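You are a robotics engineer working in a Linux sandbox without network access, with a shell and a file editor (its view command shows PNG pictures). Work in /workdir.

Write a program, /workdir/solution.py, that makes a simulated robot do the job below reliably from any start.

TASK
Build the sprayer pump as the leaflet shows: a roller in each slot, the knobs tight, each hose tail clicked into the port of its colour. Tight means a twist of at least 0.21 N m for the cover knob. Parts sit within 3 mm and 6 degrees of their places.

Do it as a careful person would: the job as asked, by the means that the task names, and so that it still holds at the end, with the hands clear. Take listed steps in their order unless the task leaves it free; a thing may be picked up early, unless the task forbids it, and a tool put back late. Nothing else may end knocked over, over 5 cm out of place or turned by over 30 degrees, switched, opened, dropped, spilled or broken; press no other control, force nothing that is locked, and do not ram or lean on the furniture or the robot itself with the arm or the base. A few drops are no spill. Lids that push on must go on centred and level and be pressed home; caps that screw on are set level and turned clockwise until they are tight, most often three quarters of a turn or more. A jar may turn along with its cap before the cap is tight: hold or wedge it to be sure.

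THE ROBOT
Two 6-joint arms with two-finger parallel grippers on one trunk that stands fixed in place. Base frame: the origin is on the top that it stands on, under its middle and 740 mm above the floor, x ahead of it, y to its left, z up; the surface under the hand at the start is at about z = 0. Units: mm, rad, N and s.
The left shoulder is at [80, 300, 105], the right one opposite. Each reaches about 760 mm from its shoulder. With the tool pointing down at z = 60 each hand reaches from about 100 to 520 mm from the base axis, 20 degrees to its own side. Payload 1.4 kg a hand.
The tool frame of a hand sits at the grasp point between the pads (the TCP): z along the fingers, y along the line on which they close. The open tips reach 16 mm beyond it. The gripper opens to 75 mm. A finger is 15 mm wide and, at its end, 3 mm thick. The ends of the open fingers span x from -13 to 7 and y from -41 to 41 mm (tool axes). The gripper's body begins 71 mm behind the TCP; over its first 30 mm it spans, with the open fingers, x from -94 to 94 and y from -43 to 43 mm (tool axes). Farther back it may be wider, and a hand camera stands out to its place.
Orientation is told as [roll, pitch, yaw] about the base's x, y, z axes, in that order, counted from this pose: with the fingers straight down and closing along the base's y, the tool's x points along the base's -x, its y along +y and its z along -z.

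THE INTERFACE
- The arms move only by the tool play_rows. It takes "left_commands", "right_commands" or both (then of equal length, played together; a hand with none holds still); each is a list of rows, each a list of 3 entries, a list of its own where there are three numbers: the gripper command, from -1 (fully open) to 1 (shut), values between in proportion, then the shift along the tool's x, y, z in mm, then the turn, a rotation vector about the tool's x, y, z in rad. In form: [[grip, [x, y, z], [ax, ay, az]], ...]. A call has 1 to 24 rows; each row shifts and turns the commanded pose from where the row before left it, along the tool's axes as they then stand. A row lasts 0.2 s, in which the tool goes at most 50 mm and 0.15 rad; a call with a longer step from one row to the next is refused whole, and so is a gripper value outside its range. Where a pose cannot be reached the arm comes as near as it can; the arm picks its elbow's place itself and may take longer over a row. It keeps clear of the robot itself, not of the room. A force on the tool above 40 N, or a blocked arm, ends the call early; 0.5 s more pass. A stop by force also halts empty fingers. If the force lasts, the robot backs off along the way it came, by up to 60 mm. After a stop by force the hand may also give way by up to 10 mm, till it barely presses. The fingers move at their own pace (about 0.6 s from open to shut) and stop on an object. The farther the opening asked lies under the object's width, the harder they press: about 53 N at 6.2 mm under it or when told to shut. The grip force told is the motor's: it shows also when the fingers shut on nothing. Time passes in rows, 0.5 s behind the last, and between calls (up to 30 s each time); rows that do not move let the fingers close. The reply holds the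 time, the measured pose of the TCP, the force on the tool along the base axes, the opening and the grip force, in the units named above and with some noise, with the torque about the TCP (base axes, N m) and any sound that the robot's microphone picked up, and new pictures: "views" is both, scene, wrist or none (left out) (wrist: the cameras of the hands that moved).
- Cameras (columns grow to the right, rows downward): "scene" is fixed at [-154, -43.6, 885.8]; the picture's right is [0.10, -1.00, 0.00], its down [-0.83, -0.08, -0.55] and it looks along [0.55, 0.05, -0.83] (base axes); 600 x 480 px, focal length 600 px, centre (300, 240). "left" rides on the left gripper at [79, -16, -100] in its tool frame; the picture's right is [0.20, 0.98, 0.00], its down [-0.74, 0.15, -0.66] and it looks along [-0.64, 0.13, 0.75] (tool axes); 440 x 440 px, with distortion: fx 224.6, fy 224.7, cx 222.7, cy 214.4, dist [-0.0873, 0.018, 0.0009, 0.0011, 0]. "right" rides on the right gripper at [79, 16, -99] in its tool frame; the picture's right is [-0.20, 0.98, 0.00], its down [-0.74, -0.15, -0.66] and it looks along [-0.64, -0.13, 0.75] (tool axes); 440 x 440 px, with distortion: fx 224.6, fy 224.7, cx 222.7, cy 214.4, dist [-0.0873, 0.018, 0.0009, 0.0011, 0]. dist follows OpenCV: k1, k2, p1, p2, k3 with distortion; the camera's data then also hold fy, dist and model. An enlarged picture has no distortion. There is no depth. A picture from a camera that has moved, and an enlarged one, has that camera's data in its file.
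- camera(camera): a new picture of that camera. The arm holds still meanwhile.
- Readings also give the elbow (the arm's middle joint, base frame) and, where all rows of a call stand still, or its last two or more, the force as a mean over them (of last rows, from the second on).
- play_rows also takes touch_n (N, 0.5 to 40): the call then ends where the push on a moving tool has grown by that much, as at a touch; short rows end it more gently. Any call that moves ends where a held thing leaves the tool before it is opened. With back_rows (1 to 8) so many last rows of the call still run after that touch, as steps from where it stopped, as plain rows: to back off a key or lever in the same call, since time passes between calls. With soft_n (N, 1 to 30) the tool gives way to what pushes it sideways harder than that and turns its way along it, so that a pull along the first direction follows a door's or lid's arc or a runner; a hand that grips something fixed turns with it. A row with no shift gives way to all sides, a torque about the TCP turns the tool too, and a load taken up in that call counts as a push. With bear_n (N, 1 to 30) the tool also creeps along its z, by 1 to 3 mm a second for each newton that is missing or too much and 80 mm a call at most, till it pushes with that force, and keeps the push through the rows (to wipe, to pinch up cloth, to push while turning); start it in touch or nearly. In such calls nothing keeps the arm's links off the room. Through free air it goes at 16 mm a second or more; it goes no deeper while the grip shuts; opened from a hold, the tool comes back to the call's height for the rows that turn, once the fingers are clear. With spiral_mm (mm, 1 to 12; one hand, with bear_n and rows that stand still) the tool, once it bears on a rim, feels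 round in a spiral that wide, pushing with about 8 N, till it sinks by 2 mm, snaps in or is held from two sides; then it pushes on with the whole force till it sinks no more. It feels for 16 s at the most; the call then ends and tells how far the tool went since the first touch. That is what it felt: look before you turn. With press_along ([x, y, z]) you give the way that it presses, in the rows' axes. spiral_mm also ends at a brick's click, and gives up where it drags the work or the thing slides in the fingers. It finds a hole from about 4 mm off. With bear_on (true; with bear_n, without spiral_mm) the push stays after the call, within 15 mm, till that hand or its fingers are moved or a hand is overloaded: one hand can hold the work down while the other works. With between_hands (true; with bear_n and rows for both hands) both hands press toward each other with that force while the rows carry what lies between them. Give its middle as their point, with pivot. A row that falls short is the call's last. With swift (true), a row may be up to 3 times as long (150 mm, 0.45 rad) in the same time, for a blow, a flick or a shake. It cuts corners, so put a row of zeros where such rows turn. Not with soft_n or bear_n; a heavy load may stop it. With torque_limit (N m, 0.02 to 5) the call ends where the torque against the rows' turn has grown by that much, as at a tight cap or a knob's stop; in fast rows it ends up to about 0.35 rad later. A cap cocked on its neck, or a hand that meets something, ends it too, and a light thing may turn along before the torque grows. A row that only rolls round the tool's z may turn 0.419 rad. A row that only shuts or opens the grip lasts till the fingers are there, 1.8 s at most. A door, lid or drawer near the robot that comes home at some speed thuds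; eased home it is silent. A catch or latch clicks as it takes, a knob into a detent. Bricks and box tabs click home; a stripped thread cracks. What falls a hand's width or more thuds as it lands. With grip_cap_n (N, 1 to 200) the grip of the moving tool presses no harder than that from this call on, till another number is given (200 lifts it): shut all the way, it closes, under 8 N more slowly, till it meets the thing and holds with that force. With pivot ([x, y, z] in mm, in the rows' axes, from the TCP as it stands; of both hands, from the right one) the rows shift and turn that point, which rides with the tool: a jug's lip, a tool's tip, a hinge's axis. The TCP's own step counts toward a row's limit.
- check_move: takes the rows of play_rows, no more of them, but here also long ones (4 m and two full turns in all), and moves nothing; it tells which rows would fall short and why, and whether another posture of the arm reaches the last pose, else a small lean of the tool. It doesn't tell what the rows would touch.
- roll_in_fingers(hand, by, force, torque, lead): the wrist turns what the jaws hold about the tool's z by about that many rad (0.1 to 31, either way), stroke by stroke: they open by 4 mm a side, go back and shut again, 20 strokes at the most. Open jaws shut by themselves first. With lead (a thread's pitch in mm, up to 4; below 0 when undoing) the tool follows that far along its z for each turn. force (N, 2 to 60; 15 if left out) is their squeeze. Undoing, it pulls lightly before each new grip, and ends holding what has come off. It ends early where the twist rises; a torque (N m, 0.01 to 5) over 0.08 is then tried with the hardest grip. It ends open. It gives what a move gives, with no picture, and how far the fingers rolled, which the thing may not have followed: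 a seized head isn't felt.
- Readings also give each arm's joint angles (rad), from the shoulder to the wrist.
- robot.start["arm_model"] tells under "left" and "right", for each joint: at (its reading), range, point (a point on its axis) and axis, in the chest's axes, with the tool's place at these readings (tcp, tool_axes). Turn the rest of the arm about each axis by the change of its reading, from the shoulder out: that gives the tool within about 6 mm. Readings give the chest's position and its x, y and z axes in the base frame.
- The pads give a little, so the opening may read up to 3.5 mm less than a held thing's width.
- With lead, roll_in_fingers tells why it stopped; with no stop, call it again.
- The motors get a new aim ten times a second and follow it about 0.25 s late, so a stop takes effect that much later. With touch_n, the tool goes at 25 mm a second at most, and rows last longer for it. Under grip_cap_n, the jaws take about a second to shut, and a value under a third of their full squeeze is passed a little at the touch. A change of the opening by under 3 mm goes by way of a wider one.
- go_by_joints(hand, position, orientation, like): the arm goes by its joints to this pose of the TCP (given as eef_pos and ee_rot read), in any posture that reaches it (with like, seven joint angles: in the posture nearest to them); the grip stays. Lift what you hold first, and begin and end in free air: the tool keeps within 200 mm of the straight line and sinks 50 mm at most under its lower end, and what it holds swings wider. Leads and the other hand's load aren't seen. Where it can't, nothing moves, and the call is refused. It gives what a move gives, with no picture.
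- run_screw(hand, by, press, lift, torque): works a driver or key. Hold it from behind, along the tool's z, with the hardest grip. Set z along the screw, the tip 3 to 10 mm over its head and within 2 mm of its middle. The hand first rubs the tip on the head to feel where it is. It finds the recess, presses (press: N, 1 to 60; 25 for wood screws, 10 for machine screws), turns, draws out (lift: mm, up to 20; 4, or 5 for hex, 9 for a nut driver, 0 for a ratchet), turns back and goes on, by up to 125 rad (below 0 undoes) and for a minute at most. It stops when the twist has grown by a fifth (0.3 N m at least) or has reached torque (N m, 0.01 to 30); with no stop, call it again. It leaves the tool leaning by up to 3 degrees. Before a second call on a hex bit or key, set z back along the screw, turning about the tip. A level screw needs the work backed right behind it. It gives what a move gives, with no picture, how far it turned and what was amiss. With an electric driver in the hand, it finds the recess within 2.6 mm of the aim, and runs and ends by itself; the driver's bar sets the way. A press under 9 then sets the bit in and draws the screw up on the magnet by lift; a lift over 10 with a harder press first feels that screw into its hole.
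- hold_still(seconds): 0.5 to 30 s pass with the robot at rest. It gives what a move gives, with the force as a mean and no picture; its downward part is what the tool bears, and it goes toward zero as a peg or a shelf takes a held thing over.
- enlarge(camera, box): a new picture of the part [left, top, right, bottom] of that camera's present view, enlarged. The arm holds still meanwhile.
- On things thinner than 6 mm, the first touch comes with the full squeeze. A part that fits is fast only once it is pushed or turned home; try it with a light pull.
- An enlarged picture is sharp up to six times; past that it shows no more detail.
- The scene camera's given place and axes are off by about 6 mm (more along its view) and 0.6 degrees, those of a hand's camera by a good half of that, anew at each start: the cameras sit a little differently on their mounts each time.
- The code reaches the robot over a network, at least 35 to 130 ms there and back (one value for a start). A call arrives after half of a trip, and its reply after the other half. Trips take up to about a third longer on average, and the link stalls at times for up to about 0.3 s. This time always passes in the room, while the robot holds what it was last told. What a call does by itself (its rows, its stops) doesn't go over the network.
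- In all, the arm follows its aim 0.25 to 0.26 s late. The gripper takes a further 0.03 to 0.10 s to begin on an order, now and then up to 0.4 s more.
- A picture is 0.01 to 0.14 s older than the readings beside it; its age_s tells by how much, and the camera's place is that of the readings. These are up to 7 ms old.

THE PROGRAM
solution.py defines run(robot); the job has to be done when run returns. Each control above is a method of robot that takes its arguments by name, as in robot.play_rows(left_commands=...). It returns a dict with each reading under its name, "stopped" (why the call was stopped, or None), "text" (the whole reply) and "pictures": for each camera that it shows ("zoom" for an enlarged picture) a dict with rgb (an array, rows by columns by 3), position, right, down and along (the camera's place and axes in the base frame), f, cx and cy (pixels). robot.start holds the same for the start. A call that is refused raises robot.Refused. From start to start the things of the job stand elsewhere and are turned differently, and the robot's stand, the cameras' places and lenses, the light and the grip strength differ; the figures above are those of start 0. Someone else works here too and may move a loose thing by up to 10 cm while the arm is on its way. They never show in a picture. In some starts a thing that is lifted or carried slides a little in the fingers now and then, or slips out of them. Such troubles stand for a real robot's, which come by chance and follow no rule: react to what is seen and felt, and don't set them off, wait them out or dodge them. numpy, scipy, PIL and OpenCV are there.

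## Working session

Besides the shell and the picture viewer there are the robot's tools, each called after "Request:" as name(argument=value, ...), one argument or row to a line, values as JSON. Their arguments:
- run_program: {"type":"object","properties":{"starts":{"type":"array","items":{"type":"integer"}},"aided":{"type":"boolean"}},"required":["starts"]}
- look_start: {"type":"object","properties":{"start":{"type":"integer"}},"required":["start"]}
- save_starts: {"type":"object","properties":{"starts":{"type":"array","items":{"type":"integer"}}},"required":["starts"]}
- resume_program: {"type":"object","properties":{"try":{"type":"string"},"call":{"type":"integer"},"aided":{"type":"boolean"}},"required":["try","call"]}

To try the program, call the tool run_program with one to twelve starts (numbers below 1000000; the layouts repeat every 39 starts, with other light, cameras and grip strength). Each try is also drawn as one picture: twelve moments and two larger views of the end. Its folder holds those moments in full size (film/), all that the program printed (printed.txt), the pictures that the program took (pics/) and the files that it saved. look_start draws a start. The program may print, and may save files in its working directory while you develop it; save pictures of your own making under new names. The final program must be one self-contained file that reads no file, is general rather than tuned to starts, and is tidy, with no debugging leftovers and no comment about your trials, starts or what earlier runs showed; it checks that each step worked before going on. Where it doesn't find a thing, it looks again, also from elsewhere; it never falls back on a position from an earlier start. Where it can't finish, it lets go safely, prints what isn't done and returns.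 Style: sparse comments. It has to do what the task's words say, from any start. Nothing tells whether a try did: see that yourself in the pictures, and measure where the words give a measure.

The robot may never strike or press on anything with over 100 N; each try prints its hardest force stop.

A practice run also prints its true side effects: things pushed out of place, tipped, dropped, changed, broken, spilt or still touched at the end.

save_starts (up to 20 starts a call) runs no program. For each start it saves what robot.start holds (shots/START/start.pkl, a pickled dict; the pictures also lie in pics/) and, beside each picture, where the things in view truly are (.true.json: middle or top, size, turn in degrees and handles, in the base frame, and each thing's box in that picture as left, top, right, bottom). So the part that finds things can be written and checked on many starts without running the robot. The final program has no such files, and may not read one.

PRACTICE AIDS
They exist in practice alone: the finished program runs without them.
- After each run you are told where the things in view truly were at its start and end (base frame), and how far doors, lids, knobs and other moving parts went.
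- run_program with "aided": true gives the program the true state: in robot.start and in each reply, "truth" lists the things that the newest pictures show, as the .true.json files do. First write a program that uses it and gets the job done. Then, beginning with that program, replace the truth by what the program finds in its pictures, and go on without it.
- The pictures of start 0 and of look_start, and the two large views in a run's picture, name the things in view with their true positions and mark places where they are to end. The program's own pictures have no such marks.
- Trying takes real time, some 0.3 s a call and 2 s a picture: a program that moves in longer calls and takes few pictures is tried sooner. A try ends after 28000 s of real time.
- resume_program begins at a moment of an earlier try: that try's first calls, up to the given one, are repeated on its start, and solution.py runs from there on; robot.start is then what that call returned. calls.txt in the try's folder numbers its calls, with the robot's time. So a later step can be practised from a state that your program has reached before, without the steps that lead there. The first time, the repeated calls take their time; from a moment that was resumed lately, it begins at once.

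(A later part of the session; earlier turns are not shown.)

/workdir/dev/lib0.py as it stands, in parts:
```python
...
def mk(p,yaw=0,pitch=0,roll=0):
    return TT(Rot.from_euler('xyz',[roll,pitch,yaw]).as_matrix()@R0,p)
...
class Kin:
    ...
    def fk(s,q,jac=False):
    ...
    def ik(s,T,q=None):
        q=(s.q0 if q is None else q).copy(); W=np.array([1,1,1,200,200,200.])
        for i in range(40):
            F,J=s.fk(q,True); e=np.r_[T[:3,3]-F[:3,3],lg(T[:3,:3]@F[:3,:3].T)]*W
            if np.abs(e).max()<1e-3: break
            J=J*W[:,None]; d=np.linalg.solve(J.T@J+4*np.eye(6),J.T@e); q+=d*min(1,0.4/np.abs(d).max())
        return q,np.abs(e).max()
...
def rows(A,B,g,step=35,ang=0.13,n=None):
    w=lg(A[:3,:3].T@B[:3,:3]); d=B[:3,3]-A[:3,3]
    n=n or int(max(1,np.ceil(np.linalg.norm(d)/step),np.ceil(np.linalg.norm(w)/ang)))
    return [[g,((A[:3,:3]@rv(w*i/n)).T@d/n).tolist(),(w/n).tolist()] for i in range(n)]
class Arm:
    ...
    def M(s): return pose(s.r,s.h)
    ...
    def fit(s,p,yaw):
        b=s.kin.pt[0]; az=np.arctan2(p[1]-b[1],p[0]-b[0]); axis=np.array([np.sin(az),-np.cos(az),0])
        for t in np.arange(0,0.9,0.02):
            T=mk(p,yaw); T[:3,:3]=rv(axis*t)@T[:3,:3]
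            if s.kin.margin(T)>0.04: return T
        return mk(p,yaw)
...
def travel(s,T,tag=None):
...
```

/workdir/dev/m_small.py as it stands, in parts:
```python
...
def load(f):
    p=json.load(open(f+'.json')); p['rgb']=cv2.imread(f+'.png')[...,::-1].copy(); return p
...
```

Request:
run_program(
  starts=[1,2],
  aided=true,
)

```text
start 1: the program ran to its end; ended at 87 s after 63 calls; force stops 0; side effects: none; picture: runs/008_start1/film.png
truly, at the start (base frame, mm): rotor middle [537.0, 134.0, 60.0], turned -135.0 degrees; roller middle [527.0, 258.0, 30.0], turned -135.0 degrees; roller middle [491.0, 223.0, 30.0], turned -135.0 degrees; roller middle [456.0, 187.0, 30.0], turned -135.0 degrees; roller middle [490.0, 295.0, 30.0], turned -135.0 degrees; roller middle [455.0, 260.0, 30.0], turned -135.0 degrees; roller middle [419.0, 224.0, 30.0], turned -135.0 degrees; pump cover middle [261.0, -140.0, 39.0], turned -135.0 degrees; bearing middle [329.0, 166.0, 24.0], turned -135.0 degrees; cover knob middle [202.0, -4.0, 26.0], turned -135.0 degrees; cover knob middle [158.0, -47.0, 26.0], turned -135.0 degrees; cover knob middle [114.0, -91.0, 26.0], turned -135.0 degrees; green hose tail middle [279.0, 117.0, 43.0], turned -135.0 degrees; lid middle [315.0, -428.0, 173.0], turned -135.0 degrees; spray can middle [315.0, -428.0, 89.0], turned -135.0 degrees; ear defenders middle [159.0, -499.0, 41.0], turned -155.0 degrees
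truly, at the end (base frame, mm): rotor middle [537.0, 134.0, 60.0], turned -135.0 degrees; roller middle [527.0, 258.0, 30.0], turned -135.0 degrees; roller middle [491.0, 223.0, 30.0], turned -135.0 degrees; roller middle [456.0, 187.0, 30.0], turned -135.0 degrees; roller middle [490.0, 295.0, 30.0], turned -135.0 degrees; roller middle [455.0, 260.0, 30.0], turned -135.0 degrees; roller middle [419.0, 224.0, 30.0], turned -135.0 degrees; pump cover middle [261.0, -140.0, 39.0], turned -135.0 degrees; bearing middle [329.0, 166.0, 24.0], turned -135.0 degrees; cover knob middle [202.0, -4.0, 26.0], turned -135.0 degrees; cover knob middle [158.0, -47.0, 26.0], turned -135.0 degrees; cover knob middle [114.0, -91.0, 26.0], turned -135.0 degrees; green hose tail middle [279.0, 117.0, 43.0], turned -135.0 degrees; pump body middle [370.0, 40.0, 49.0], turned -135.0 degrees; sprayer pump board middle [357.0, 53.0, 15.0], turned -135.0 degrees; lid middle [315.0, -428.0, 173.0], turned -135.0 degrees
L t 3.8 p [357.4  48.  137.5] err [-4.6  0.   2.5] [ 0.11  0.73 -0.39] F [-3.4, 3.6, -1.4] [-0.01, 0.13, -0.06] w 74.7 0.1  []

start 2: the program ran to its end; ended at 83 s after 63 calls; force stops 0; side effects: none; picture: runs/008_start2/film.png
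truly, at the start (base frame, mm): rotor middle [537.0, 134.0, 60.0], turned -135.0 degrees; roller middle [527.0, 258.0, 30.0], turned -135.0 degrees; roller middle [491.0, 223.0, 30.0], turned -135.0 degrees; roller middle [456.0, 187.0, 30.0], turned -135.0 degrees; roller middle [490.0, 295.0, 30.0], turned -135.0 degrees; roller middle [455.0, 260.0, 30.0], turned -135.0 degrees; roller middle [419.0, 224.0, 30.0], turned -135.0 degrees; pump cover middle [261.0, -140.0, 39.0], turned -135.0 degrees; bearing middle [329.0, 166.0, 24.0], turned -135.0 degrees; cover knob middle [202.0, -4.0, 26.0], turned -135.0 degrees; cover knob middle [158.0, -47.0, 26.0], turned -135.0 degrees; cover knob middle [114.0, -91.0, 26.0], turned -135.0 degrees; green hose tail middle [279.0, 117.0, 43.0], turned -135.0 degrees; red hose tail middle [237.0, 74.0, 43.0], turned -135.0 degrees; lid middle [315.0, -428.0, 173.0], turned -135.0 degrees; spray can middle [315.0, -428.0, 89.0], turned -135.0 degrees
truly, at the end (base frame, mm): rotor middle [537.0, 134.0, 60.0], turned -135.0 degrees; roller middle [527.0, 258.0, 30.0], turned -135.0 degrees; roller middle [456.0, 187.0, 30.0], turned -135.0 degrees; roller middle [490.0, 295.0, 30.0], turned -135.0 degrees; roller middle [455.0, 260.0, 30.0], turned -135.0 degrees; roller middle [419.0, 224.0, 30.0], turned -135.0 degrees; pump cover middle [261.0, -140.0, 39.0], turned -135.0 degrees; bearing middle [329.0, 166.0, 24.0], turned -135.0 degrees; cover knob middle [202.0, -4.0, 26.0], turned -135.0 degrees; cover knob middle [158.0, -47.0, 26.0], turned -135.0 degrees; cover knob middle [114.0, -91.0, 26.0], turned -135.0 degrees; green hose tail middle [279.0, 117.0, 43.0], turned -135.0 degrees; red hose tail middle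 [237.0, 74.0, 43.0], turned -135.0 degrees; pump body middle [370.0, 40.0, 49.0], turned -135.0 degrees; sprayer pump board middle [357.0, 53.0, 15.0], turned -135.0 degrees; lid middle [315.0, -428.0, 173.0], turned -135.0 degrees
L t 3.6 p [358.9  48.9 136.2] err [-3.1  0.9  1.2] [-0.21  0.7   0.01] F [-3.1, 1.8, -0.1] [-0.04, 0.12, -0.03] w 75.1 0.0  []
```

```bash
cd /workdir; python3 - <<'E'
import pickle,numpy as np
np.set_printoptions(suppress=True,precision=1,linewidth=200,floatmode='fixed',sign=' ')
for s in (1,2):
  for t,c,q,F,T,k in pickle.load(open(f'runs/008_start{s}/log.pkl','rb'))[::1 if s==1 else 2]:
    print(t[:4],' '.join('%5.1f'%x for x in c*1e3),'|',' '.join('%5.1f'%x for x in q*1e3),'|',' '.join('%5.1f'%x for x in (c-q)*1e3),F,T)
  print()
E
```

```text
tri   1.0   1.5   1.5   3.0   3.0   4.0 |   3.4  -1.5  -7.2  15.7  -6.9   0.4 |  -2.4   3.0   8.7 -12.7   9.9   3.6 [0.0, -0.7, 3.0] [0.03, 0.12, -0.03]
tri   2.0   3.0   3.0   6.0   6.0   8.0 |   6.0  -1.0  -0.6  11.5  -1.7   0.9 |  -4.0   4.0   3.6  -5.5   7.7   7.1 [-2.6, 2.7, 0.0] [-0.02, 0.07, -0.11]
tri   3.0   4.5   4.5   9.0   9.0  12.0 |   2.9   4.7  -2.6  13.9  -0.7   4.7 |   0.1  -0.2   7.1  -4.9   9.7   7.3 [-4.8, 2.3, -0.8] [-0.03, 0.05, -0.06]
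tri   4.0   6.0   6.0  12.0  12.0  16.0 |   4.9   3.0   8.1  12.9   1.3   4.8 |  -0.9   3.0  -2.1  -0.9  10.7  11.2 [-2.3, 0.6, 0.2] [-0.04, 0.07, -0.09]
tri   5.0   7.5   7.5  15.0  15.0  20.0 |   4.1   6.0   7.1  13.0   5.2  12.7 |   0.9   1.5   0.4   2.0   9.8   7.3 [-4.3, 4.0, -1.3] [-0.08, 0.05, -0.08]
tri   6.0   9.0   9.0  18.0  18.0  24.0 |   5.7   9.6   6.9  12.5   6.0  12.3 |   0.3  -0.6   2.1   5.5  12.0  11.7 [-6.6, 6.0, -4.1] [-0.09, 0.02, -0.06]
tri   7.0  10.5  10.5  21.0  21.0  28.0 |   7.8  11.1   5.3  18.8  14.0  21.3 |  -0.8  -0.6   5.2   2.2   7.0   6.7 [-4.6, 4.2, -2.5] [-0.1, -0.01, -0.07]
tri   8.0  12.0  12.0  24.0  24.0  32.0 |   7.3   7.9  21.8  17.5  14.6  24.7 |   0.7   4.1  -9.8   6.5   9.4   7.3 [5.3, -5.0, 2.0] [-0.03, 0.02, -0.06]
tri   7.0  10.5  10.5  21.0  21.0  28.0 |   7.4   9.2  16.9  19.2  15.1  26.8 |  -0.4   1.3  -6.4   1.8   5.9   1.2 [-2.6, 2.9, -3.1] [-0.06, -0.03, -0.06]
tri   6.0   9.0   9.0  18.0  18.0  24.0 |   7.6   8.7  14.8  18.7  14.7  25.0 |  -1.6   0.3  -5.8  -0.7   3.3  -1.0 [-3.0, 2.5, -3.7] [-0.08, 0.04, -0.05]
tri   5.0   7.5   7.5  15.0  15.0  20.0 |   4.5  11.1   1.5  20.6  12.4  22.9 |   0.5  -3.6   6.0  -5.6   2.6  -2.9 [-2.6, 2.0, -3.2] [-0.07, 0.01, 0.04]
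tri   4.0   6.0   6.0  12.0  12.0  16.0 |   4.8  10.0  -0.8  19.0  14.6  23.2 |  -0.8  -4.0   6.8  -7.0  -2.6  -7.2 [-2.3, 2.3, -3.3] [-0.02, 0.03, 0.06]
tri   3.0   4.5   4.5   9.0   9.0  12.0 |   2.2  10.4  -2.5  20.2  11.3  17.7 |   0.8  -5.9   7.0 -11.2  -2.3  -5.7 [1.7, -1.8, 0.2] [0.06, 0.02, 0.04]
tri   2.0   3.0   3.0   6.0   6.0   8.0 |   3.8   9.3  -1.3  18.1  11.2  17.3 |  -1.8  -6.3   4.3 -12.1  -5.2  -9.3 [-1.5, 1.6, -3.0] [0.02, 0.03, 0.04]
tri   1.0   1.5   1.5   3.0   3.0   4.0 |   2.4   7.3  -1.4  15.1  10.5  13.9 |  -1.4  -5.8   2.9 -12.1  -7.5  -9.9 [2.9, -4.1, 0.7] [0.04, 0.09, 0.07]
tri   0.0   0.0   0.0   0.0   0.0   0.0 |   1.5   4.5  -1.5  13.0   8.9   3.4 |  -1.5  -4.5   1.5 -13.0  -8.9  -3.4 [-1.5, 0.8, -4.0] [0.1, 0.03, 0.03]
tri  -1.0  -1.5  -1.5  -3.0  -3.0  -4.0 |  -0.5   4.5  -6.3  11.8   5.4   1.4 |  -0.5  -6.0   4.8 -14.8  -8.4  -5.4 [2.2, -2.7, 0.5] [0.09, 0.05, 0.09]
tri  -2.0  -3.0  -3.0  -6.0  -6.0  -8.0 |  -0.6   3.0  -5.6   4.6   5.4   1.4 |  -1.4  -6.0   2.6 -10.6 -11.4  -9.4 [6.0, -5.0, 3.0] [0.12, 0.07, 0.05]
tri  -3.0  -4.5  -4.5  -9.0  -9.0 -12.0 |  -1.4   0.8  -4.6   1.8   1.6  -1.3 |  -1.6  -5.3   0.1 -10.8 -10.6 -10.7 [4.0, -3.0, -0.3] [0.1, 0.03, 0.03]
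tri  -4.0  -6.0  -6.0 -12.0 -12.0 -16.0 |  -2.3  -0.2  -4.2  -0.7   0.5  -9.0 |  -1.7  -5.8  -1.8 -11.3 -12.5  -7.0 [0.1, -0.7, -2.7] [0.07, 0.06, 0.05]
tri  -5.0  -7.5  -7.5 -15.0 -15.0 -20.0 |  -6.9   0.2 -10.0  -3.1  -8.8 -13.4 |   1.9  -7.7   2.5 -11.9  -6.2  -6.6 [-1.2, -0.5, -2.2] [0.11, 0.01, 0.08]
tri  -6.0  -9.0  -9.0 -18.0 -18.0 -24.0 |  -5.5  -3.0  -7.6 -10.3  -9.1 -13.9 |  -0.5  -6.0  -1.4  -7.7  -8.9 -10.1 [5.7, -4.1, 3.4] [0.08, 0.02, 0.07]
tri  -7.0 -10.5 -10.5 -21.0 -21.0 -28.0 |  -4.9  -4.7  -8.4 -10.7  -9.5 -21.9 |  -2.1  -5.8  -2.1 -10.3 -11.5  -6.1 [-0.2, 0.0, -3.2] [0.08, 0.02, 0.08]
tri  -8.0 -12.0 -12.0 -24.0 -24.0 -32.0 |  -6.5  -9.0  -7.5 -19.3 -12.0 -22.5 |  -1.5  -3.0  -4.5  -4.7 -12.0  -9.5 [5.9, -5.5, 2.7] [0.07, 0.04, 0.07]
tri  -7.0 -10.5 -10.5 -21.0 -21.0 -28.0 |  -5.7 -10.8  -4.4 -25.5 -12.5 -23.5 |  -1.3   0.3  -6.1   4.5  -8.5  -4.5 [4.9, -4.0, 2.9] [0.07, -0.01, 0.02]
tri  -6.0  -9.0  -9.0 -18.0 -18.0 -24.0 |  -6.7  -9.2 -10.7 -23.8 -12.3 -22.6 |   0.7   0.2   1.7   5.8  -5.7  -1.4 [-5.9, 4.3, -4.3] [-0.02, -0.1, 0.02]
tri  -5.0  -7.5  -7.5 -15.0 -15.0 -20.0 |  -7.0  -8.7  -9.1 -22.0 -12.3 -22.9 |   2.0   1.2   1.6   7.0  -2.7   2.9 [2.3, -1.5, 2.7] [0.0, -0.06, 0.02]
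tri  -4.0  -6.0  -6.0 -12.0 -12.0 -16.0 |  -3.9 -10.6   4.1 -23.3 -10.7 -21.9 |  -0.1   4.6 -10.1  11.3  -1.3   5.9 [1.5, -0.7, -0.3] [-0.02, -0.05, -0.05]
tri  -3.0  -4.5  -4.5  -9.0  -9.0 -12.0 |  -6.1  -8.4  -0.9 -20.4 -10.7 -22.1 |   3.1   3.9  -3.6  11.4   1.7  10.1 [-0.8, 0.0, 0.7] [-0.01, -0.08, -0.05]
tri  -2.0  -3.0  -3.0  -6.0  -6.0  -8.0 |  -4.2  -4.3  -3.3 -13.3  -9.0 -20.4 |   2.2   1.3   0.3   7.3   3.0  12.4 [-1.0, 1.7, -1.5] [-0.05, -0.05, -0.05]
tri  -1.0  -1.5  -1.5  -3.0  -3.0  -4.0 |  -1.4  -0.4  -6.0  -5.5  -7.9 -10.0 |   0.4  -1.1   4.5   2.5   4.9   6.0 [-0.4, 2.2, -0.6] [-0.05, -0.05, -0.07]
tri   0.0   0.0   0.0   0.0   0.0   0.0 |  -1.8  -0.9  -0.9  -5.1  -7.4  -8.5 |   1.8   0.9   0.9   5.1   7.4   8.5 [3.6, -2.2, 1.9] [-0.04, -0.06, -0.07]
tri   1.0   1.5   1.5   3.0   3.0   4.0 |   1.3   1.6  -3.0  -0.6  -4.5  -5.5 |  -0.3  -0.1   4.5   3.6   7.5   9.5 [-6.0, 6.3, -4.0] [-0.08, -0.02, -0.1]
tri   2.0   3.0   3.0   6.0   6.0   8.0 |   0.1  -0.6   5.4  -1.8  -3.2  -4.8 |   1.9   3.6  -2.4   7.8   9.2  12.8 [3.0, -2.1, 2.6] [-0.05, 0.0, -0.07]
tri   3.0   4.5   4.5   9.0   9.0  12.0 |   2.7   3.6   1.5   1.8   1.2   4.6 |   0.3   0.9   3.0   7.2   7.8   7.4 [-1.7, 1.7, -0.2] [-0.11, -0.01, -0.09]
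tri   4.0   6.0   6.0  12.0  12.0  16.0 |   2.8   4.7   3.4   1.9   3.7   6.5 |   1.2   1.3   2.6  10.1   8.3   9.5 [-5.6, 4.9, -2.9] [-0.11, -0.02, -0.05]
tri   5.0   7.5   7.5  15.0  15.0  20.0 |   4.0  11.3  -2.7  14.5   7.0   7.8 |   1.0  -3.8  10.2   0.5   8.0  12.2 [-6.7, 5.9, -4.2] [-0.05, -0.02, -0.07]
tri   6.0   9.0   9.0  18.0  18.0  24.0 |   7.2   8.6   4.2  13.4  11.3  17.7 |  -1.2   0.4   4.8   4.6   6.7   6.3 [2.3, 0.6, 2.8] [-0.09, 0.01, -0.05]
tri   7.0  10.5  10.5  21.0  21.0  28.0 |   8.0   7.7  13.4  12.0  13.7  19.5 |  -1.0   2.8  -2.9   9.0   7.3   8.5 [3.5, -2.0, 1.0] [-0.07, 0.07, -0.07]
tri   8.0  12.0  12.0  24.0  24.0  32.0 |   9.1   7.9  13.0  17.4  17.3  22.5 |  -1.1   4.1  -1.0   6.6   6.7   9.5 [-2.3, 3.1, -1.6] [-0.08, -0.03, -0.09]
hold   8.0  12.0  12.0  24.0  24.0  32.0 |   9.1   9.3  11.2  19.7  17.2  22.5 |  -1.1   2.7   0.8   4.3   6.8   9.5 [-0.5, 1.8, 0.7] [-0.03, 0.01, -0.06]
hold   8.0  12.0  12.0  24.0  24.0  32.0 |   9.3   9.0  12.1  19.1  17.3  22.7 |  -1.3   3.0  -0.1   4.9   6.7   9.3 [-1.5, 1.9, 0.1] [-0.05, -0.05, -0.1]
hold   8.0  12.0  12.0  24.0  24.0  32.0 |   9.3   8.9  12.6  18.7  17.3  22.7 |  -1.3   3.1  -0.6   5.3   6.7   9.3 [-0.6, 0.8, 0.7] [-0.12, -0.02, -0.01]
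jump   2.7  -6.9 -13.8 -29.0  18.8  33.0 |   4.7  -8.5 -12.7  -6.6  14.7  26.6 |  -1.9   1.6  -1.1 -22.4   4.1   6.5 [0.1, -0.3, -2.7] [0.0, 0.11, -0.07]
jump   2.1   6.9   1.3  26.1  19.0 -39.8 |   1.7  -1.0  -3.1  21.4  17.6 -30.4 |   0.5   7.9   4.4   4.7   1.4  -9.3 [-4.3, 2.6, -1.4] [-0.1, -0.04, 0.05]
jump   7.1 -14.0   6.9 -19.5  21.8   3.3 |   4.4  -5.8  -3.8   5.2  15.2 -14.1 |   2.7  -8.2  10.7 -24.7   6.6  17.4 [1.1, -0.9, -3.0] [0.04, 0.06, -0.05]
jump  -4.0  -2.3 -14.2 -22.5  10.2  11.8 |  -3.1  -4.4 -14.5  -9.2  13.0   3.8 |  -0.9   2.0   0.3 -13.3  -2.7   8.0 [-4.2, 3.8, -2.4] [0.07, 0.04, -0.02]
jump   2.3  -3.5  14.9  28.9  11.1  12.0 |   0.9  -7.2  13.4  19.8  15.3   4.7 |   1.4   3.7   1.5   9.0  -4.1   7.3 [5.0, -3.4, 1.8] [0.0, -0.09, -0.05]
jump   3.8  -3.3 -10.9  13.3   1.5 -15.2 |   3.2  -5.5 -12.6  25.1  10.6  -5.6 |   0.6   2.2   1.7 -11.8  -9.1  -9.6 [-5.6, 5.5, -3.5] [0.05, -0.04, 0.07]
jump  -0.3  11.7  13.0  -8.5   4.3 -14.3 |   0.7   8.3   7.9   6.6  11.4 -11.0 |  -1.0   3.4   5.1 -15.1  -7.2  -3.2 [-0.7, -0.7, 1.8] [0.1, 0.04, 0.08]
jump   1.9  -4.9  -3.3  23.4 -16.4   9.9 |   0.9  -5.8   1.5  13.3  -2.0  -4.0 |   1.0   0.9  -4.8  10.1 -14.4  13.8 [1.6, -0.9, -1.7] [-0.01, -0.16, -0.03]
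jump  -8.3  10.0   8.6 -15.6  22.6 -35.3 |  -8.5   6.0   0.5   3.2  10.2 -22.8 |   0.2   4.0   8.1 -18.8  12.4 -12.6 [-0.4, -0.2, 3.1] [0.01, 0.11, 0.04]
jump  -3.3 -10.5  -1.5  17.8 -16.2 -35.8 |  -4.9 -11.5   8.4   1.2  -4.0 -29.8 |   1.6   1.0  -9.8  16.6 -12.1  -6.0 [1.7, -2.0, -0.4] [0.04, -0.14, 0.04]
dith  -1.9  -9.0 -12.3   4.8 -12.1  13.8 |  -3.2  -9.5 -11.4   2.8 -11.1  10.4 |   1.3   0.4  -0.9   2.0  -1.0   3.3 [2.9, -1.7, 1.2] [0.02, -0.04, -0.01]
dith  -6.0  13.3  -4.0 -23.7   7.7  34.2 |  -6.4  14.1   0.7 -23.8   3.9  32.4 |   0.4  -0.8  -4.7   0.1   3.9   1.8 [3.4, -2.7, 2.1] [0.07, 0.06, 0.01]
dith  -1.2  13.6  -0.0  -4.5   7.2  39.6 |  -0.7  17.3  -3.5  -1.6  10.2  40.0 |  -0.5  -3.7   3.5  -2.8  -3.0  -0.4 [4.4, -4.2, 2.3] [0.04, 0.01, -0.01]
dith   9.0  -1.2   7.7  -0.2   1.8  22.9 |   9.0   0.0   3.5   3.5   4.3  20.3 |   0.0  -1.2   4.3  -3.7  -2.5   2.6 [1.6, -1.6, 2.4] [0.03, -0.02, 0.02]
dith  -1.7   7.0   6.3  25.9 -23.1  18.3 |  -1.5  10.7   4.9  28.1 -18.6  19.0 |  -0.2  -3.6   1.4  -2.1  -4.5  -0.7 [4.5, -3.6, 2.5] [0.07, 0.0, 0.01]
dith   8.5  14.0 -14.6  21.8  28.9  36.6 |   8.3  18.0 -25.2  19.8  25.0  35.2 |   0.3  -3.9  10.6   2.0   3.9   1.4 [-6.4, 5.5, -4.9] [-0.07, -0.02, -0.02]
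dith  -7.0  14.2  11.7  19.3  -1.2 -21.4 |  -7.3  16.1  14.7  21.1   2.8 -20.9 |   0.3  -2.0  -3.0  -1.7  -4.0  -0.5 [5.8, -6.7, 3.3] [0.03, 0.04, 0.0]
dith   6.0  12.7  -7.0   2.3  -3.4  34.5 |   7.0  14.6  -0.2   1.6   1.5  33.9 |  -0.9  -1.8  -6.8   0.8  -5.0   0.6 [-1.2, 1.8, -2.9] [0.09, 0.04, 0.01]

tri   1.0   1.5   1.5   3.0   3.0   4.0 |  -1.2  -5.3   4.2   8.1 -10.5   1.7 |   2.2   6.8  -2.7  -5.1  13.5   2.3 [0.3, 0.0, 3.0] [-0.02, 0.11, -0.03]
tri   3.0   4.5   4.5   9.0   9.0  12.0 |   1.7   0.5   5.0   8.4   1.0   3.5 |   1.3   4.0  -0.5   0.6   8.0   8.5 [-2.8, 3.5, -1.4] [-0.04, 0.04, -0.08]
tri   5.0   7.5   7.5  15.0  15.0  20.0 |   3.6   1.3  10.7   9.0   7.6  10.3 |   1.4   6.2  -3.2   6.0   7.4   9.7 [-2.8, 4.5, -0.9] [-0.03, -0.03, -0.07]
tri   7.0  10.5  10.5  21.0  21.0  28.0 |   4.1  12.6   3.2  19.3   9.2  17.6 |   2.9  -2.1   7.3   1.7  11.8  10.4 [-6.0, 6.5, -3.0] [-0.1, -0.05, -0.07]
tri   7.0  10.5  10.5  21.0  21.0  28.0 |   6.2  10.8   6.5  19.9  15.6  19.7 |   0.8  -0.3   4.0   1.1   5.4   8.3 [2.0, -1.7, 2.2] [-0.04, -0.03, -0.05]
tri   5.0   7.5   7.5  15.0  15.0  20.0 |   4.7  11.0   6.2  20.0  15.8  20.2 |   0.3  -3.5   1.3  -5.0  -0.8  -0.2 [5.8, -4.9, 3.7] [0.06, 0.04, -0.01]
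tri   3.0   4.5   4.5   9.0   9.0  12.0 |   1.9  12.5  -3.9  19.6  12.2  17.4 |   1.1  -8.0   8.4 -10.6  -3.2  -5.4 [1.2, -2.3, 0.8] [0.04, -0.04, 0.08]
tri   1.0   1.5   1.5   3.0   3.0   4.0 |   2.3  10.0  -0.9  14.0  12.2  13.0 |  -1.3  -8.5   2.4 -11.0  -9.2  -9.0 [-0.1, -0.4, -2.3] [0.11, 0.03, 0.06]
tri  -1.0  -1.5  -1.5  -3.0  -3.0  -4.0 |   0.2   4.0  -1.6   6.5   6.1   4.1 |  -1.2  -5.5   0.1  -9.5  -9.1  -8.1 [5.1, -4.8, 2.1] [0.16, 0.02, 0.08]
tri  -3.0  -4.5  -4.5  -9.0  -9.0 -12.0 |  -0.2  -3.8   3.7  -3.9   2.4  -2.1 |  -2.8  -0.7  -8.2  -5.1 -11.4  -9.9 [0.1, -0.4, -3.0] [0.04, 0.01, 0.1]
tri  -5.0  -7.5  -7.5 -15.0 -15.0 -20.0 |  -3.3  -2.1  -9.6  -5.3  -2.4 -11.8 |  -1.7  -5.4   2.1  -9.7 -12.6  -8.2 [4.7, -4.7, 3.4] [0.09, 0.02, 0.06]
tri  -7.0 -10.5 -10.5 -21.0 -21.0 -28.0 |  -4.4  -3.4 -10.9 -11.6  -7.3 -17.6 |  -2.6  -7.1   0.4  -9.4 -13.7 -10.4 [1.9, -1.4, -1.2] [0.07, 0.02, 0.08]
tri  -7.0 -10.5 -10.5 -21.0 -21.0 -28.0 |  -5.1 -11.3  -3.7 -21.7 -13.1 -25.8 |  -1.9   0.8  -6.8   0.7  -7.9  -2.2 [-1.8, 0.8, -1.5] [0.08, -0.01, 0.1]
tri  -5.0  -7.5  -7.5 -15.0 -15.0 -20.0 |  -5.2  -7.5  -9.5 -19.7 -12.8 -25.0 |   0.2   0.0   2.0   4.7  -2.2   5.0 [-3.6, 2.8, -2.9] [-0.01, -0.1, 0.0]
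tri  -3.0  -4.5  -4.5  -9.0  -9.0 -12.0 |  -2.4  -7.7   0.3 -18.4 -11.7 -22.4 |  -0.6   3.2  -4.8   9.4   2.7  10.4 [4.3, -3.0, 2.7] [-0.05, 0.01, -0.08]
tri  -1.0  -1.5  -1.5  -3.0  -3.0  -4.0 |  -0.6  -5.1   1.0 -11.7  -9.0 -14.0 |  -0.4   3.6  -2.5   8.7   6.0  10.0 [-6.3, 6.9, -4.3] [-0.07, 0.0, -0.08]
tri   1.0   1.5   1.5   3.0   3.0   4.0 |  -0.8  -0.9  -0.3  -3.7  -7.1  -7.6 |   1.8   2.4   1.8   6.7  10.1  11.6 [-4.4, 3.4, -0.3] [-0.1, -0.02, -0.09]
tri   3.0   4.5   4.5   9.0   9.0  12.0 |   2.2  -0.1   2.8   0.4  -2.9   0.2 |   0.8   4.6   1.7   8.6  11.9  11.8 [-1.0, 2.5, 0.6] [-0.09, -0.01, -0.06]
tri   5.0   7.5   7.5  15.0  15.0  20.0 |   3.5   3.1   8.4   5.5   6.1   8.3 |   1.5   4.4  -0.9   9.5   8.9  11.7 [-5.0, 3.8, -1.0] [-0.09, -0.05, -0.03]
tri   7.0  10.5  10.5  21.0  21.0  28.0 |   7.5  10.0   9.8  13.3   9.5  19.0 |  -0.5   0.5   0.7   7.7  11.5   9.0 [-5.0, 5.9, -3.6] [-0.08, -0.01, -0.09]
hold   8.0  12.0  12.0  24.0  24.0  32.0 |   7.9   8.4  16.6  15.2  11.5  19.4 |   0.1   3.6  -4.6   8.8  12.5  12.6 [3.4, -1.0, 1.6] [-0.03, 0.04, -0.08]
hold   8.0  12.0  12.0  24.0  24.0  32.0 |   7.8   9.2  15.7  17.2  11.5  19.3 |   0.2   2.8  -3.7   6.8  12.5  12.7 [2.0, -1.3, 0.7] [-0.06, 0.03, -0.12]
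jump   2.1   6.9   1.3  26.1  19.0 -39.8 |   4.0   1.2   3.9  13.4  12.1 -28.2 |  -1.8   5.7  -2.6  12.7   6.8 -11.6 [-4.3, 3.2, -2.4] [-0.1, -0.04, 0.06]
jump  -4.0  -2.3 -14.2 -22.5  10.2  11.8 |  -2.2  -4.7  -7.2 -16.2  11.8  -0.2 |  -1.8   2.3  -6.9  -6.4  -1.6  12.0 [-3.9, 3.9, -3.1] [0.1, 0.03, -0.08]
jump   3.8  -3.3 -10.9  13.3   1.5 -15.2 |   5.9  -4.3  -6.2  20.4  11.3  -3.0 |  -2.1   1.0  -4.7  -7.1  -9.8 -12.2 [-4.4, 3.3, -3.4] [0.07, 0.01, 0.06]
jump   1.9  -4.9  -3.3  23.4 -16.4   9.9 |   0.9   2.0  -2.2  14.2  -5.7  -3.1 |   1.0  -6.9  -1.1   9.2 -10.7  12.9 [0.6, -0.8, -3.7] [0.02, -0.13, -0.06]
jump  -3.3 -10.5  -1.5  17.8 -16.2 -35.8 |  -1.8  -5.9   1.6   9.2  -0.5 -28.8 |  -1.5  -4.6  -3.1   8.6 -15.7  -7.0 [1.2, -1.0, -3.3] [-0.04, -0.09, 0.1]
dith  -6.0  13.3  -4.0 -23.7   7.7  34.2 |  -6.7  13.1  -5.3 -19.9   3.4  30.2 |   0.7   0.1   1.2  -3.8   4.4   4.0 [2.1, -1.7, 2.4] [0.07, 0.04, 0.03]
dith   9.0  -1.2   7.7  -0.2   1.8  22.9 |   8.5  -1.6   8.4   2.2   3.6  21.8 |   0.4   0.4  -0.7  -2.4  -1.9   1.1 [3.5, -2.7, 3.1] [0.01, 0.03, -0.02]
dith   8.5  14.0 -14.6  21.8  28.9  36.6 |   6.7  15.3 -19.1  23.2  23.9  31.7 |   1.9  -1.3   4.5  -1.4   5.0   4.9 [3.2, -3.7, 2.6] [-0.01, -0.03, -0.02]
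dith   6.0  12.7  -7.0   2.3  -3.4  34.5 |   6.7  12.5  -1.6   2.9  -1.0  31.7 |  -0.7   0.2  -5.5  -0.6  -2.5   2.8 [2.2, -2.1, -0.3] [0.06, 0.01, 0.02]
```

```bash
cd /workdir; cat > solution.py <<'E'
import sys; sys.path.insert(0,'/workdir/dev')
from lib0 import *
def run(robot):
    np.set_printoptions(suppress=True,precision=2,linewidth=200)
    L=Arm(robot,'left'); K=L.kin; out=[]
    L.travel(L.fit([400,200,160],-0.3))
    L.travel(mk([362,48,135],-0.7,-0.26),'L')
    q0=K.ik(L.C)[0]
    def rec(tag):
        out.append((tag,K.ik(L.C,q0)[0]-q0,K.ik(L.M,q0)[0]-q0,L.M[:3,3]-L.C[:3,3],L.r['left_force'],L.r['clock']))
    def go(qs,tag):
        R=[]
        for q in qs:
            B=K.fk(q); R+=rows(L.C,B,-1,n=1); L.C=B
        L.r=robot.play_rows(left_commands=R); rec(tag)
    def zero(n):
        L.r=robot.play_rows(left_commands=[[-1,[0,0,0],[0,0,0]]]*n); rec('z%d'%n)
    def hold(t):
        L.r=robot.hold_still(seconds=t); rec('hold')
    a=np.array([1,1.5,1.5,3,3,4])*1e-3
    for i in range(6): zero(1)
    for i in range(6): hold(.5)
    for i in range(3): zero(1)
    for k in(3,6,9):
        go([q0+a*k],'step')
        for i in range(5): hold(.5)
    for k in(6,3,0):
        go([q0+a*k],'step')
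        for i in range(3): zero(4)
    pickle.dump(out,open('log.pkl','wb'))
E
```

```text
(no output)
```

Request:
run_program(
  starts=[1],
  aided=true,
)

```text
start 1: the program ran to its end; ended at 53 s after 47 calls; force stops 0; side effects: none; picture: runs/009_start1/film.png
truly, at the start (base frame, mm): rotor middle [537.0, 134.0, 60.0], turned -135.0 degrees; roller middle [527.0, 258.0, 30.0], turned -135.0 degrees; roller middle [491.0, 223.0, 30.0], turned -135.0 degrees; roller middle [456.0, 187.0, 30.0], turned -135.0 degrees; roller middle [490.0, 295.0, 30.0], turned -135.0 degrees; roller middle [455.0, 260.0, 30.0], turned -135.0 degrees; roller middle [419.0, 224.0, 30.0], turned -135.0 degrees; pump cover middle [261.0, -140.0, 39.0], turned -135.0 degrees; bearing middle [329.0, 166.0, 24.0], turned -135.0 degrees; cover knob middle [202.0, -4.0, 26.0], turned -135.0 degrees; cover knob middle [158.0, -47.0, 26.0], turned -135.0 degrees; cover knob middle [114.0, -91.0, 26.0], turned -135.0 degrees; green hose tail middle [279.0, 117.0, 43.0], turned -135.0 degrees; lid middle [315.0, -428.0, 173.0], turned -135.0 degrees; spray can middle [315.0, -428.0, 89.0], turned -135.0 degrees; ear defenders middle [159.0, -499.0, 41.0], turned -155.0 degrees
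truly, at the end (base frame, mm): rotor middle [537.0, 134.0, 60.0], turned -135.0 degrees; roller middle [527.0, 258.0, 30.0], turned -135.0 degrees; roller middle [491.0, 223.0, 30.0], turned -135.0 degrees; roller middle [456.0, 187.0, 30.0], turned -135.0 degrees; roller middle [490.0, 295.0, 30.0], turned -135.0 degrees; roller middle [455.0, 260.0, 30.0], turned -135.0 degrees; roller middle [419.0, 224.0, 30.0], turned -135.0 degrees; pump cover middle [261.0, -140.0, 39.0], turned -135.0 degrees; bearing middle [329.0, 166.0, 24.0], turned -135.0 degrees; cover knob middle [202.0, -4.0, 26.0], turned -135.0 degrees; cover knob middle [158.0, -47.0, 26.0], turned -135.0 degrees; cover knob middle [114.0, -91.0, 26.0], turned -135.0 degrees; green hose tail middle [279.0, 117.0, 43.0], turned -135.0 degrees; pump body middle [370.0, 40.0, 49.0], turned -135.0 degrees; sprayer pump board middle [357.0, 53.0, 15.0], turned -135.0 degrees; lid middle [315.0, -428.0, 173.0], turned -135.0 degrees
L t 3.8 p [357.4  48.  137.5] err [-4.6  0.   2.5] [ 0.11  0.73 -0.39] F [-3.4, 3.6, -1.4] [-0.01, 0.13, -0.06] w 74.7 0.1  []
```

```bash
cd /workdir; cat > dev/p1.py <<'E'
import pickle,numpy as np,sys,glob
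f=lambda v,k=1:' '.join('%5.1f'%x for x in np.array(v)*k)
for t,c,q,p,F,k in pickle.load(open(sorted(glob.glob('runs/*/log.pkl'))[-1],'rb')):
    print('%-5s'%t[:5],k,f(c-q,1e3),'|',f(p),'|',f(F))
E
python3 dev/p1.py
```

```text
z1    4.6  -4.3   2.3   7.8 -19.1   7.1   0.7 |  -4.2  -0.2   2.6 |  -3.5   3.2  -1.5
z1    5.5  -4.3   2.3   7.8 -19.1   7.1   0.7 |  -4.2  -0.2   2.6 |  -3.9   2.3  -1.0
z1    6.3  -4.3   2.3   7.8 -19.1   7.1   0.7 |  -4.2  -0.2   2.6 |  -4.0   2.4  -1.5
z1    7.1  -4.2   2.0   7.7 -18.8   7.2   0.8 |  -4.1  -0.2   2.5 |  -3.0   1.9  -1.3
z1    8.0  -4.2   2.0   7.7 -18.8   7.2   0.8 |  -4.1  -0.2   2.5 |  -2.6   2.4  -1.1
z1    8.8  -4.4   1.8   8.1 -18.9   7.1   0.6 |  -4.1  -0.3   2.5 |  -3.3   1.7  -1.2
hold  9.9  -4.4   1.8   8.1 -18.9   6.6  -1.3 |  -4.1  -0.3   2.5 |  -2.4   2.0  -0.4
hold  11.0  -4.7   0.9   8.6 -18.5   4.8  -0.7 |  -3.8  -0.3   2.3 |  -2.4   2.8  -0.9
hold  12.2  -4.7   0.9   8.6 -18.5   4.8  -0.7 |  -3.8  -0.3   2.3 |  -2.2   1.8  -1.1
hold  13.3  -4.7   0.9   8.6 -18.5   4.8  -0.7 |  -3.8  -0.3   2.3 |  -2.4   2.2  -0.3
hold  14.4  -4.7   1.0   8.1 -18.1   4.8  -0.7 |  -3.8  -0.3   2.2 |  -3.1   1.5   0.0
hold  15.6  -4.5   0.6   8.6 -18.2   4.8  -0.5 |  -3.7  -0.3   2.2 |  -1.4   1.7  -0.1
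z1    16.4  -4.5   0.6   8.6 -18.2   4.8  -0.5 |  -3.7  -0.3   2.2 |  -1.5   1.9  -0.4
z1    17.2  -4.5   0.6   8.6 -18.2   4.8  -0.5 |  -3.7  -0.3   2.2 |  -2.1   2.1  -0.8
z1    18.1  -4.7   0.3   9.0 -18.3   4.8  -0.7 |  -3.7  -0.4   2.2 |  -2.0   1.0  -0.5
step  18.9  -2.9  -1.2  12.8  -8.6   9.0   4.4 |  -1.0  -2.3   2.8 |  -0.5   0.9   2.5
hold  20.0  -2.8  -0.5  11.4  -7.9   9.0   4.4 |  -1.1  -2.2   2.7 |  -0.2  -0.4   2.7
hold  21.1  -2.8  -0.4  11.0  -7.5   9.0   4.4 |  -1.1  -2.2   2.6 |   0.4   0.4   1.6
hold  22.2  -2.6  -1.2  11.7  -8.5   8.6   2.7 |  -1.1  -2.1   2.5 |   0.2   1.6   1.5
hold  23.4  -2.8  -0.8  10.7  -7.9   8.6   2.5 |  -1.2  -2.1   2.4 |  -0.3   0.5   1.4
hold  24.5  -2.8  -2.9  13.9 -10.9   8.6   2.5 |  -1.2  -2.1   2.4 |  -1.0   0.9   1.4
step  25.3  -1.9   2.4   6.1   1.5   9.0   7.6 |   0.0  -2.5   2.5 |  -3.4   3.6  -1.7
hold  26.4  -2.0   0.8   8.1  -1.0   6.5   5.6 |   0.1  -2.2   2.4 |  -1.9   1.5   0.2
hold  27.6  -2.0   0.8   8.1  -1.0   6.5   5.6 |   0.1  -2.2   2.4 |  -0.9   1.6   0.0
hold  28.7  -2.0   0.8   7.6  -0.5   6.5   5.6 |   0.1  -2.2   2.3 |  -1.5   1.6  -0.9
hold  29.8  -2.1   1.1   7.1  -0.4   6.5   5.4 |   0.0  -2.2   2.3 |  -1.2   2.0  -0.3
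hold  30.9  -2.1   1.2   6.7   0.0   6.5   5.4 |   0.0  -2.2   2.2 |  -0.8   1.4   0.2
step  31.8   2.5  -0.4  12.9  -2.7  12.6  12.2 |   1.3  -1.8   3.2 |  -0.7   1.3   0.6
hold  32.9   2.6   1.0   9.8  -1.0  12.4  11.3 |   1.1  -1.6   2.9 |   1.3  -1.1   1.7
hold  34.0   2.6   1.0   9.8  -1.0  12.4  11.3 |   1.1  -1.6   2.9 |   0.7  -1.5   1.9
hold  35.2   2.7  -0.5  11.6  -3.3  12.4  11.3 |   1.0  -1.5   2.8 |   0.7  -0.1   2.1
hold  36.3   2.7  -0.5  11.1  -2.8  12.4  11.3 |   1.0  -1.5   2.7 |   0.0  -0.4   0.5
hold  37.5   2.9  -0.2  10.7  -2.7  12.4  11.5 |   1.0  -1.4   2.7 |   0.6   0.5   0.9
step  38.3  -0.2  -4.3   9.5 -11.4   3.6   0.4 |  -0.9  -0.1   0.8 |  -3.7   3.3  -3.2
z4    39.7  -0.0  -5.3  11.7 -12.6   3.6   0.6 |  -0.7  -0.2   1.0 |  -3.1   2.4  -3.2
z4    41.2  -0.1  -3.2   8.6  -9.6   3.6   0.6 |  -0.7  -0.2   1.0 |  -2.5   1.8  -2.2
z4    42.6  -0.1  -3.8  10.0 -10.3   3.6   0.5 |  -0.6  -0.3   1.1 |  -2.7   2.2  -2.4
step  43.4   0.5  -5.3   6.5 -18.3  -2.7  -7.9 |  -2.0   2.1  -0.5 |  -2.1   2.0  -3.4
z4    44.9   0.6  -5.6   8.8 -18.4  -2.8  -7.9 |  -1.6   1.8   0.0 |  -2.0   1.0  -3.2
z4    46.3   1.1  -3.9   6.7 -15.9  -2.4  -6.4 |  -1.4   1.9   0.1 |  -2.3   1.8  -2.6
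z4    47.8   0.9  -4.2   7.6 -16.5  -2.5  -6.6 |  -1.4   1.8   0.2 |  -1.3   1.0  -2.8
step  48.6  -0.3  -8.6   9.7 -22.0  -7.3  -9.0 |  -1.9   2.5  -1.0 |  -1.6   1.3  -2.9
z4    50.0  -1.7  -7.9   9.4 -15.5  -7.2  -8.5 |  -1.1   1.1  -0.7 |   6.4  -6.1   2.5
z4    51.4  -1.9  -7.5   8.9 -15.4  -7.2  -8.6 |  -1.2   1.1  -0.7 |   5.0  -6.2   2.1
z4    52.9  -1.9  -7.5   8.9 -15.3  -6.8  -6.7 |  -1.2   1.1  -0.7 |   5.9  -4.6   2.4
```

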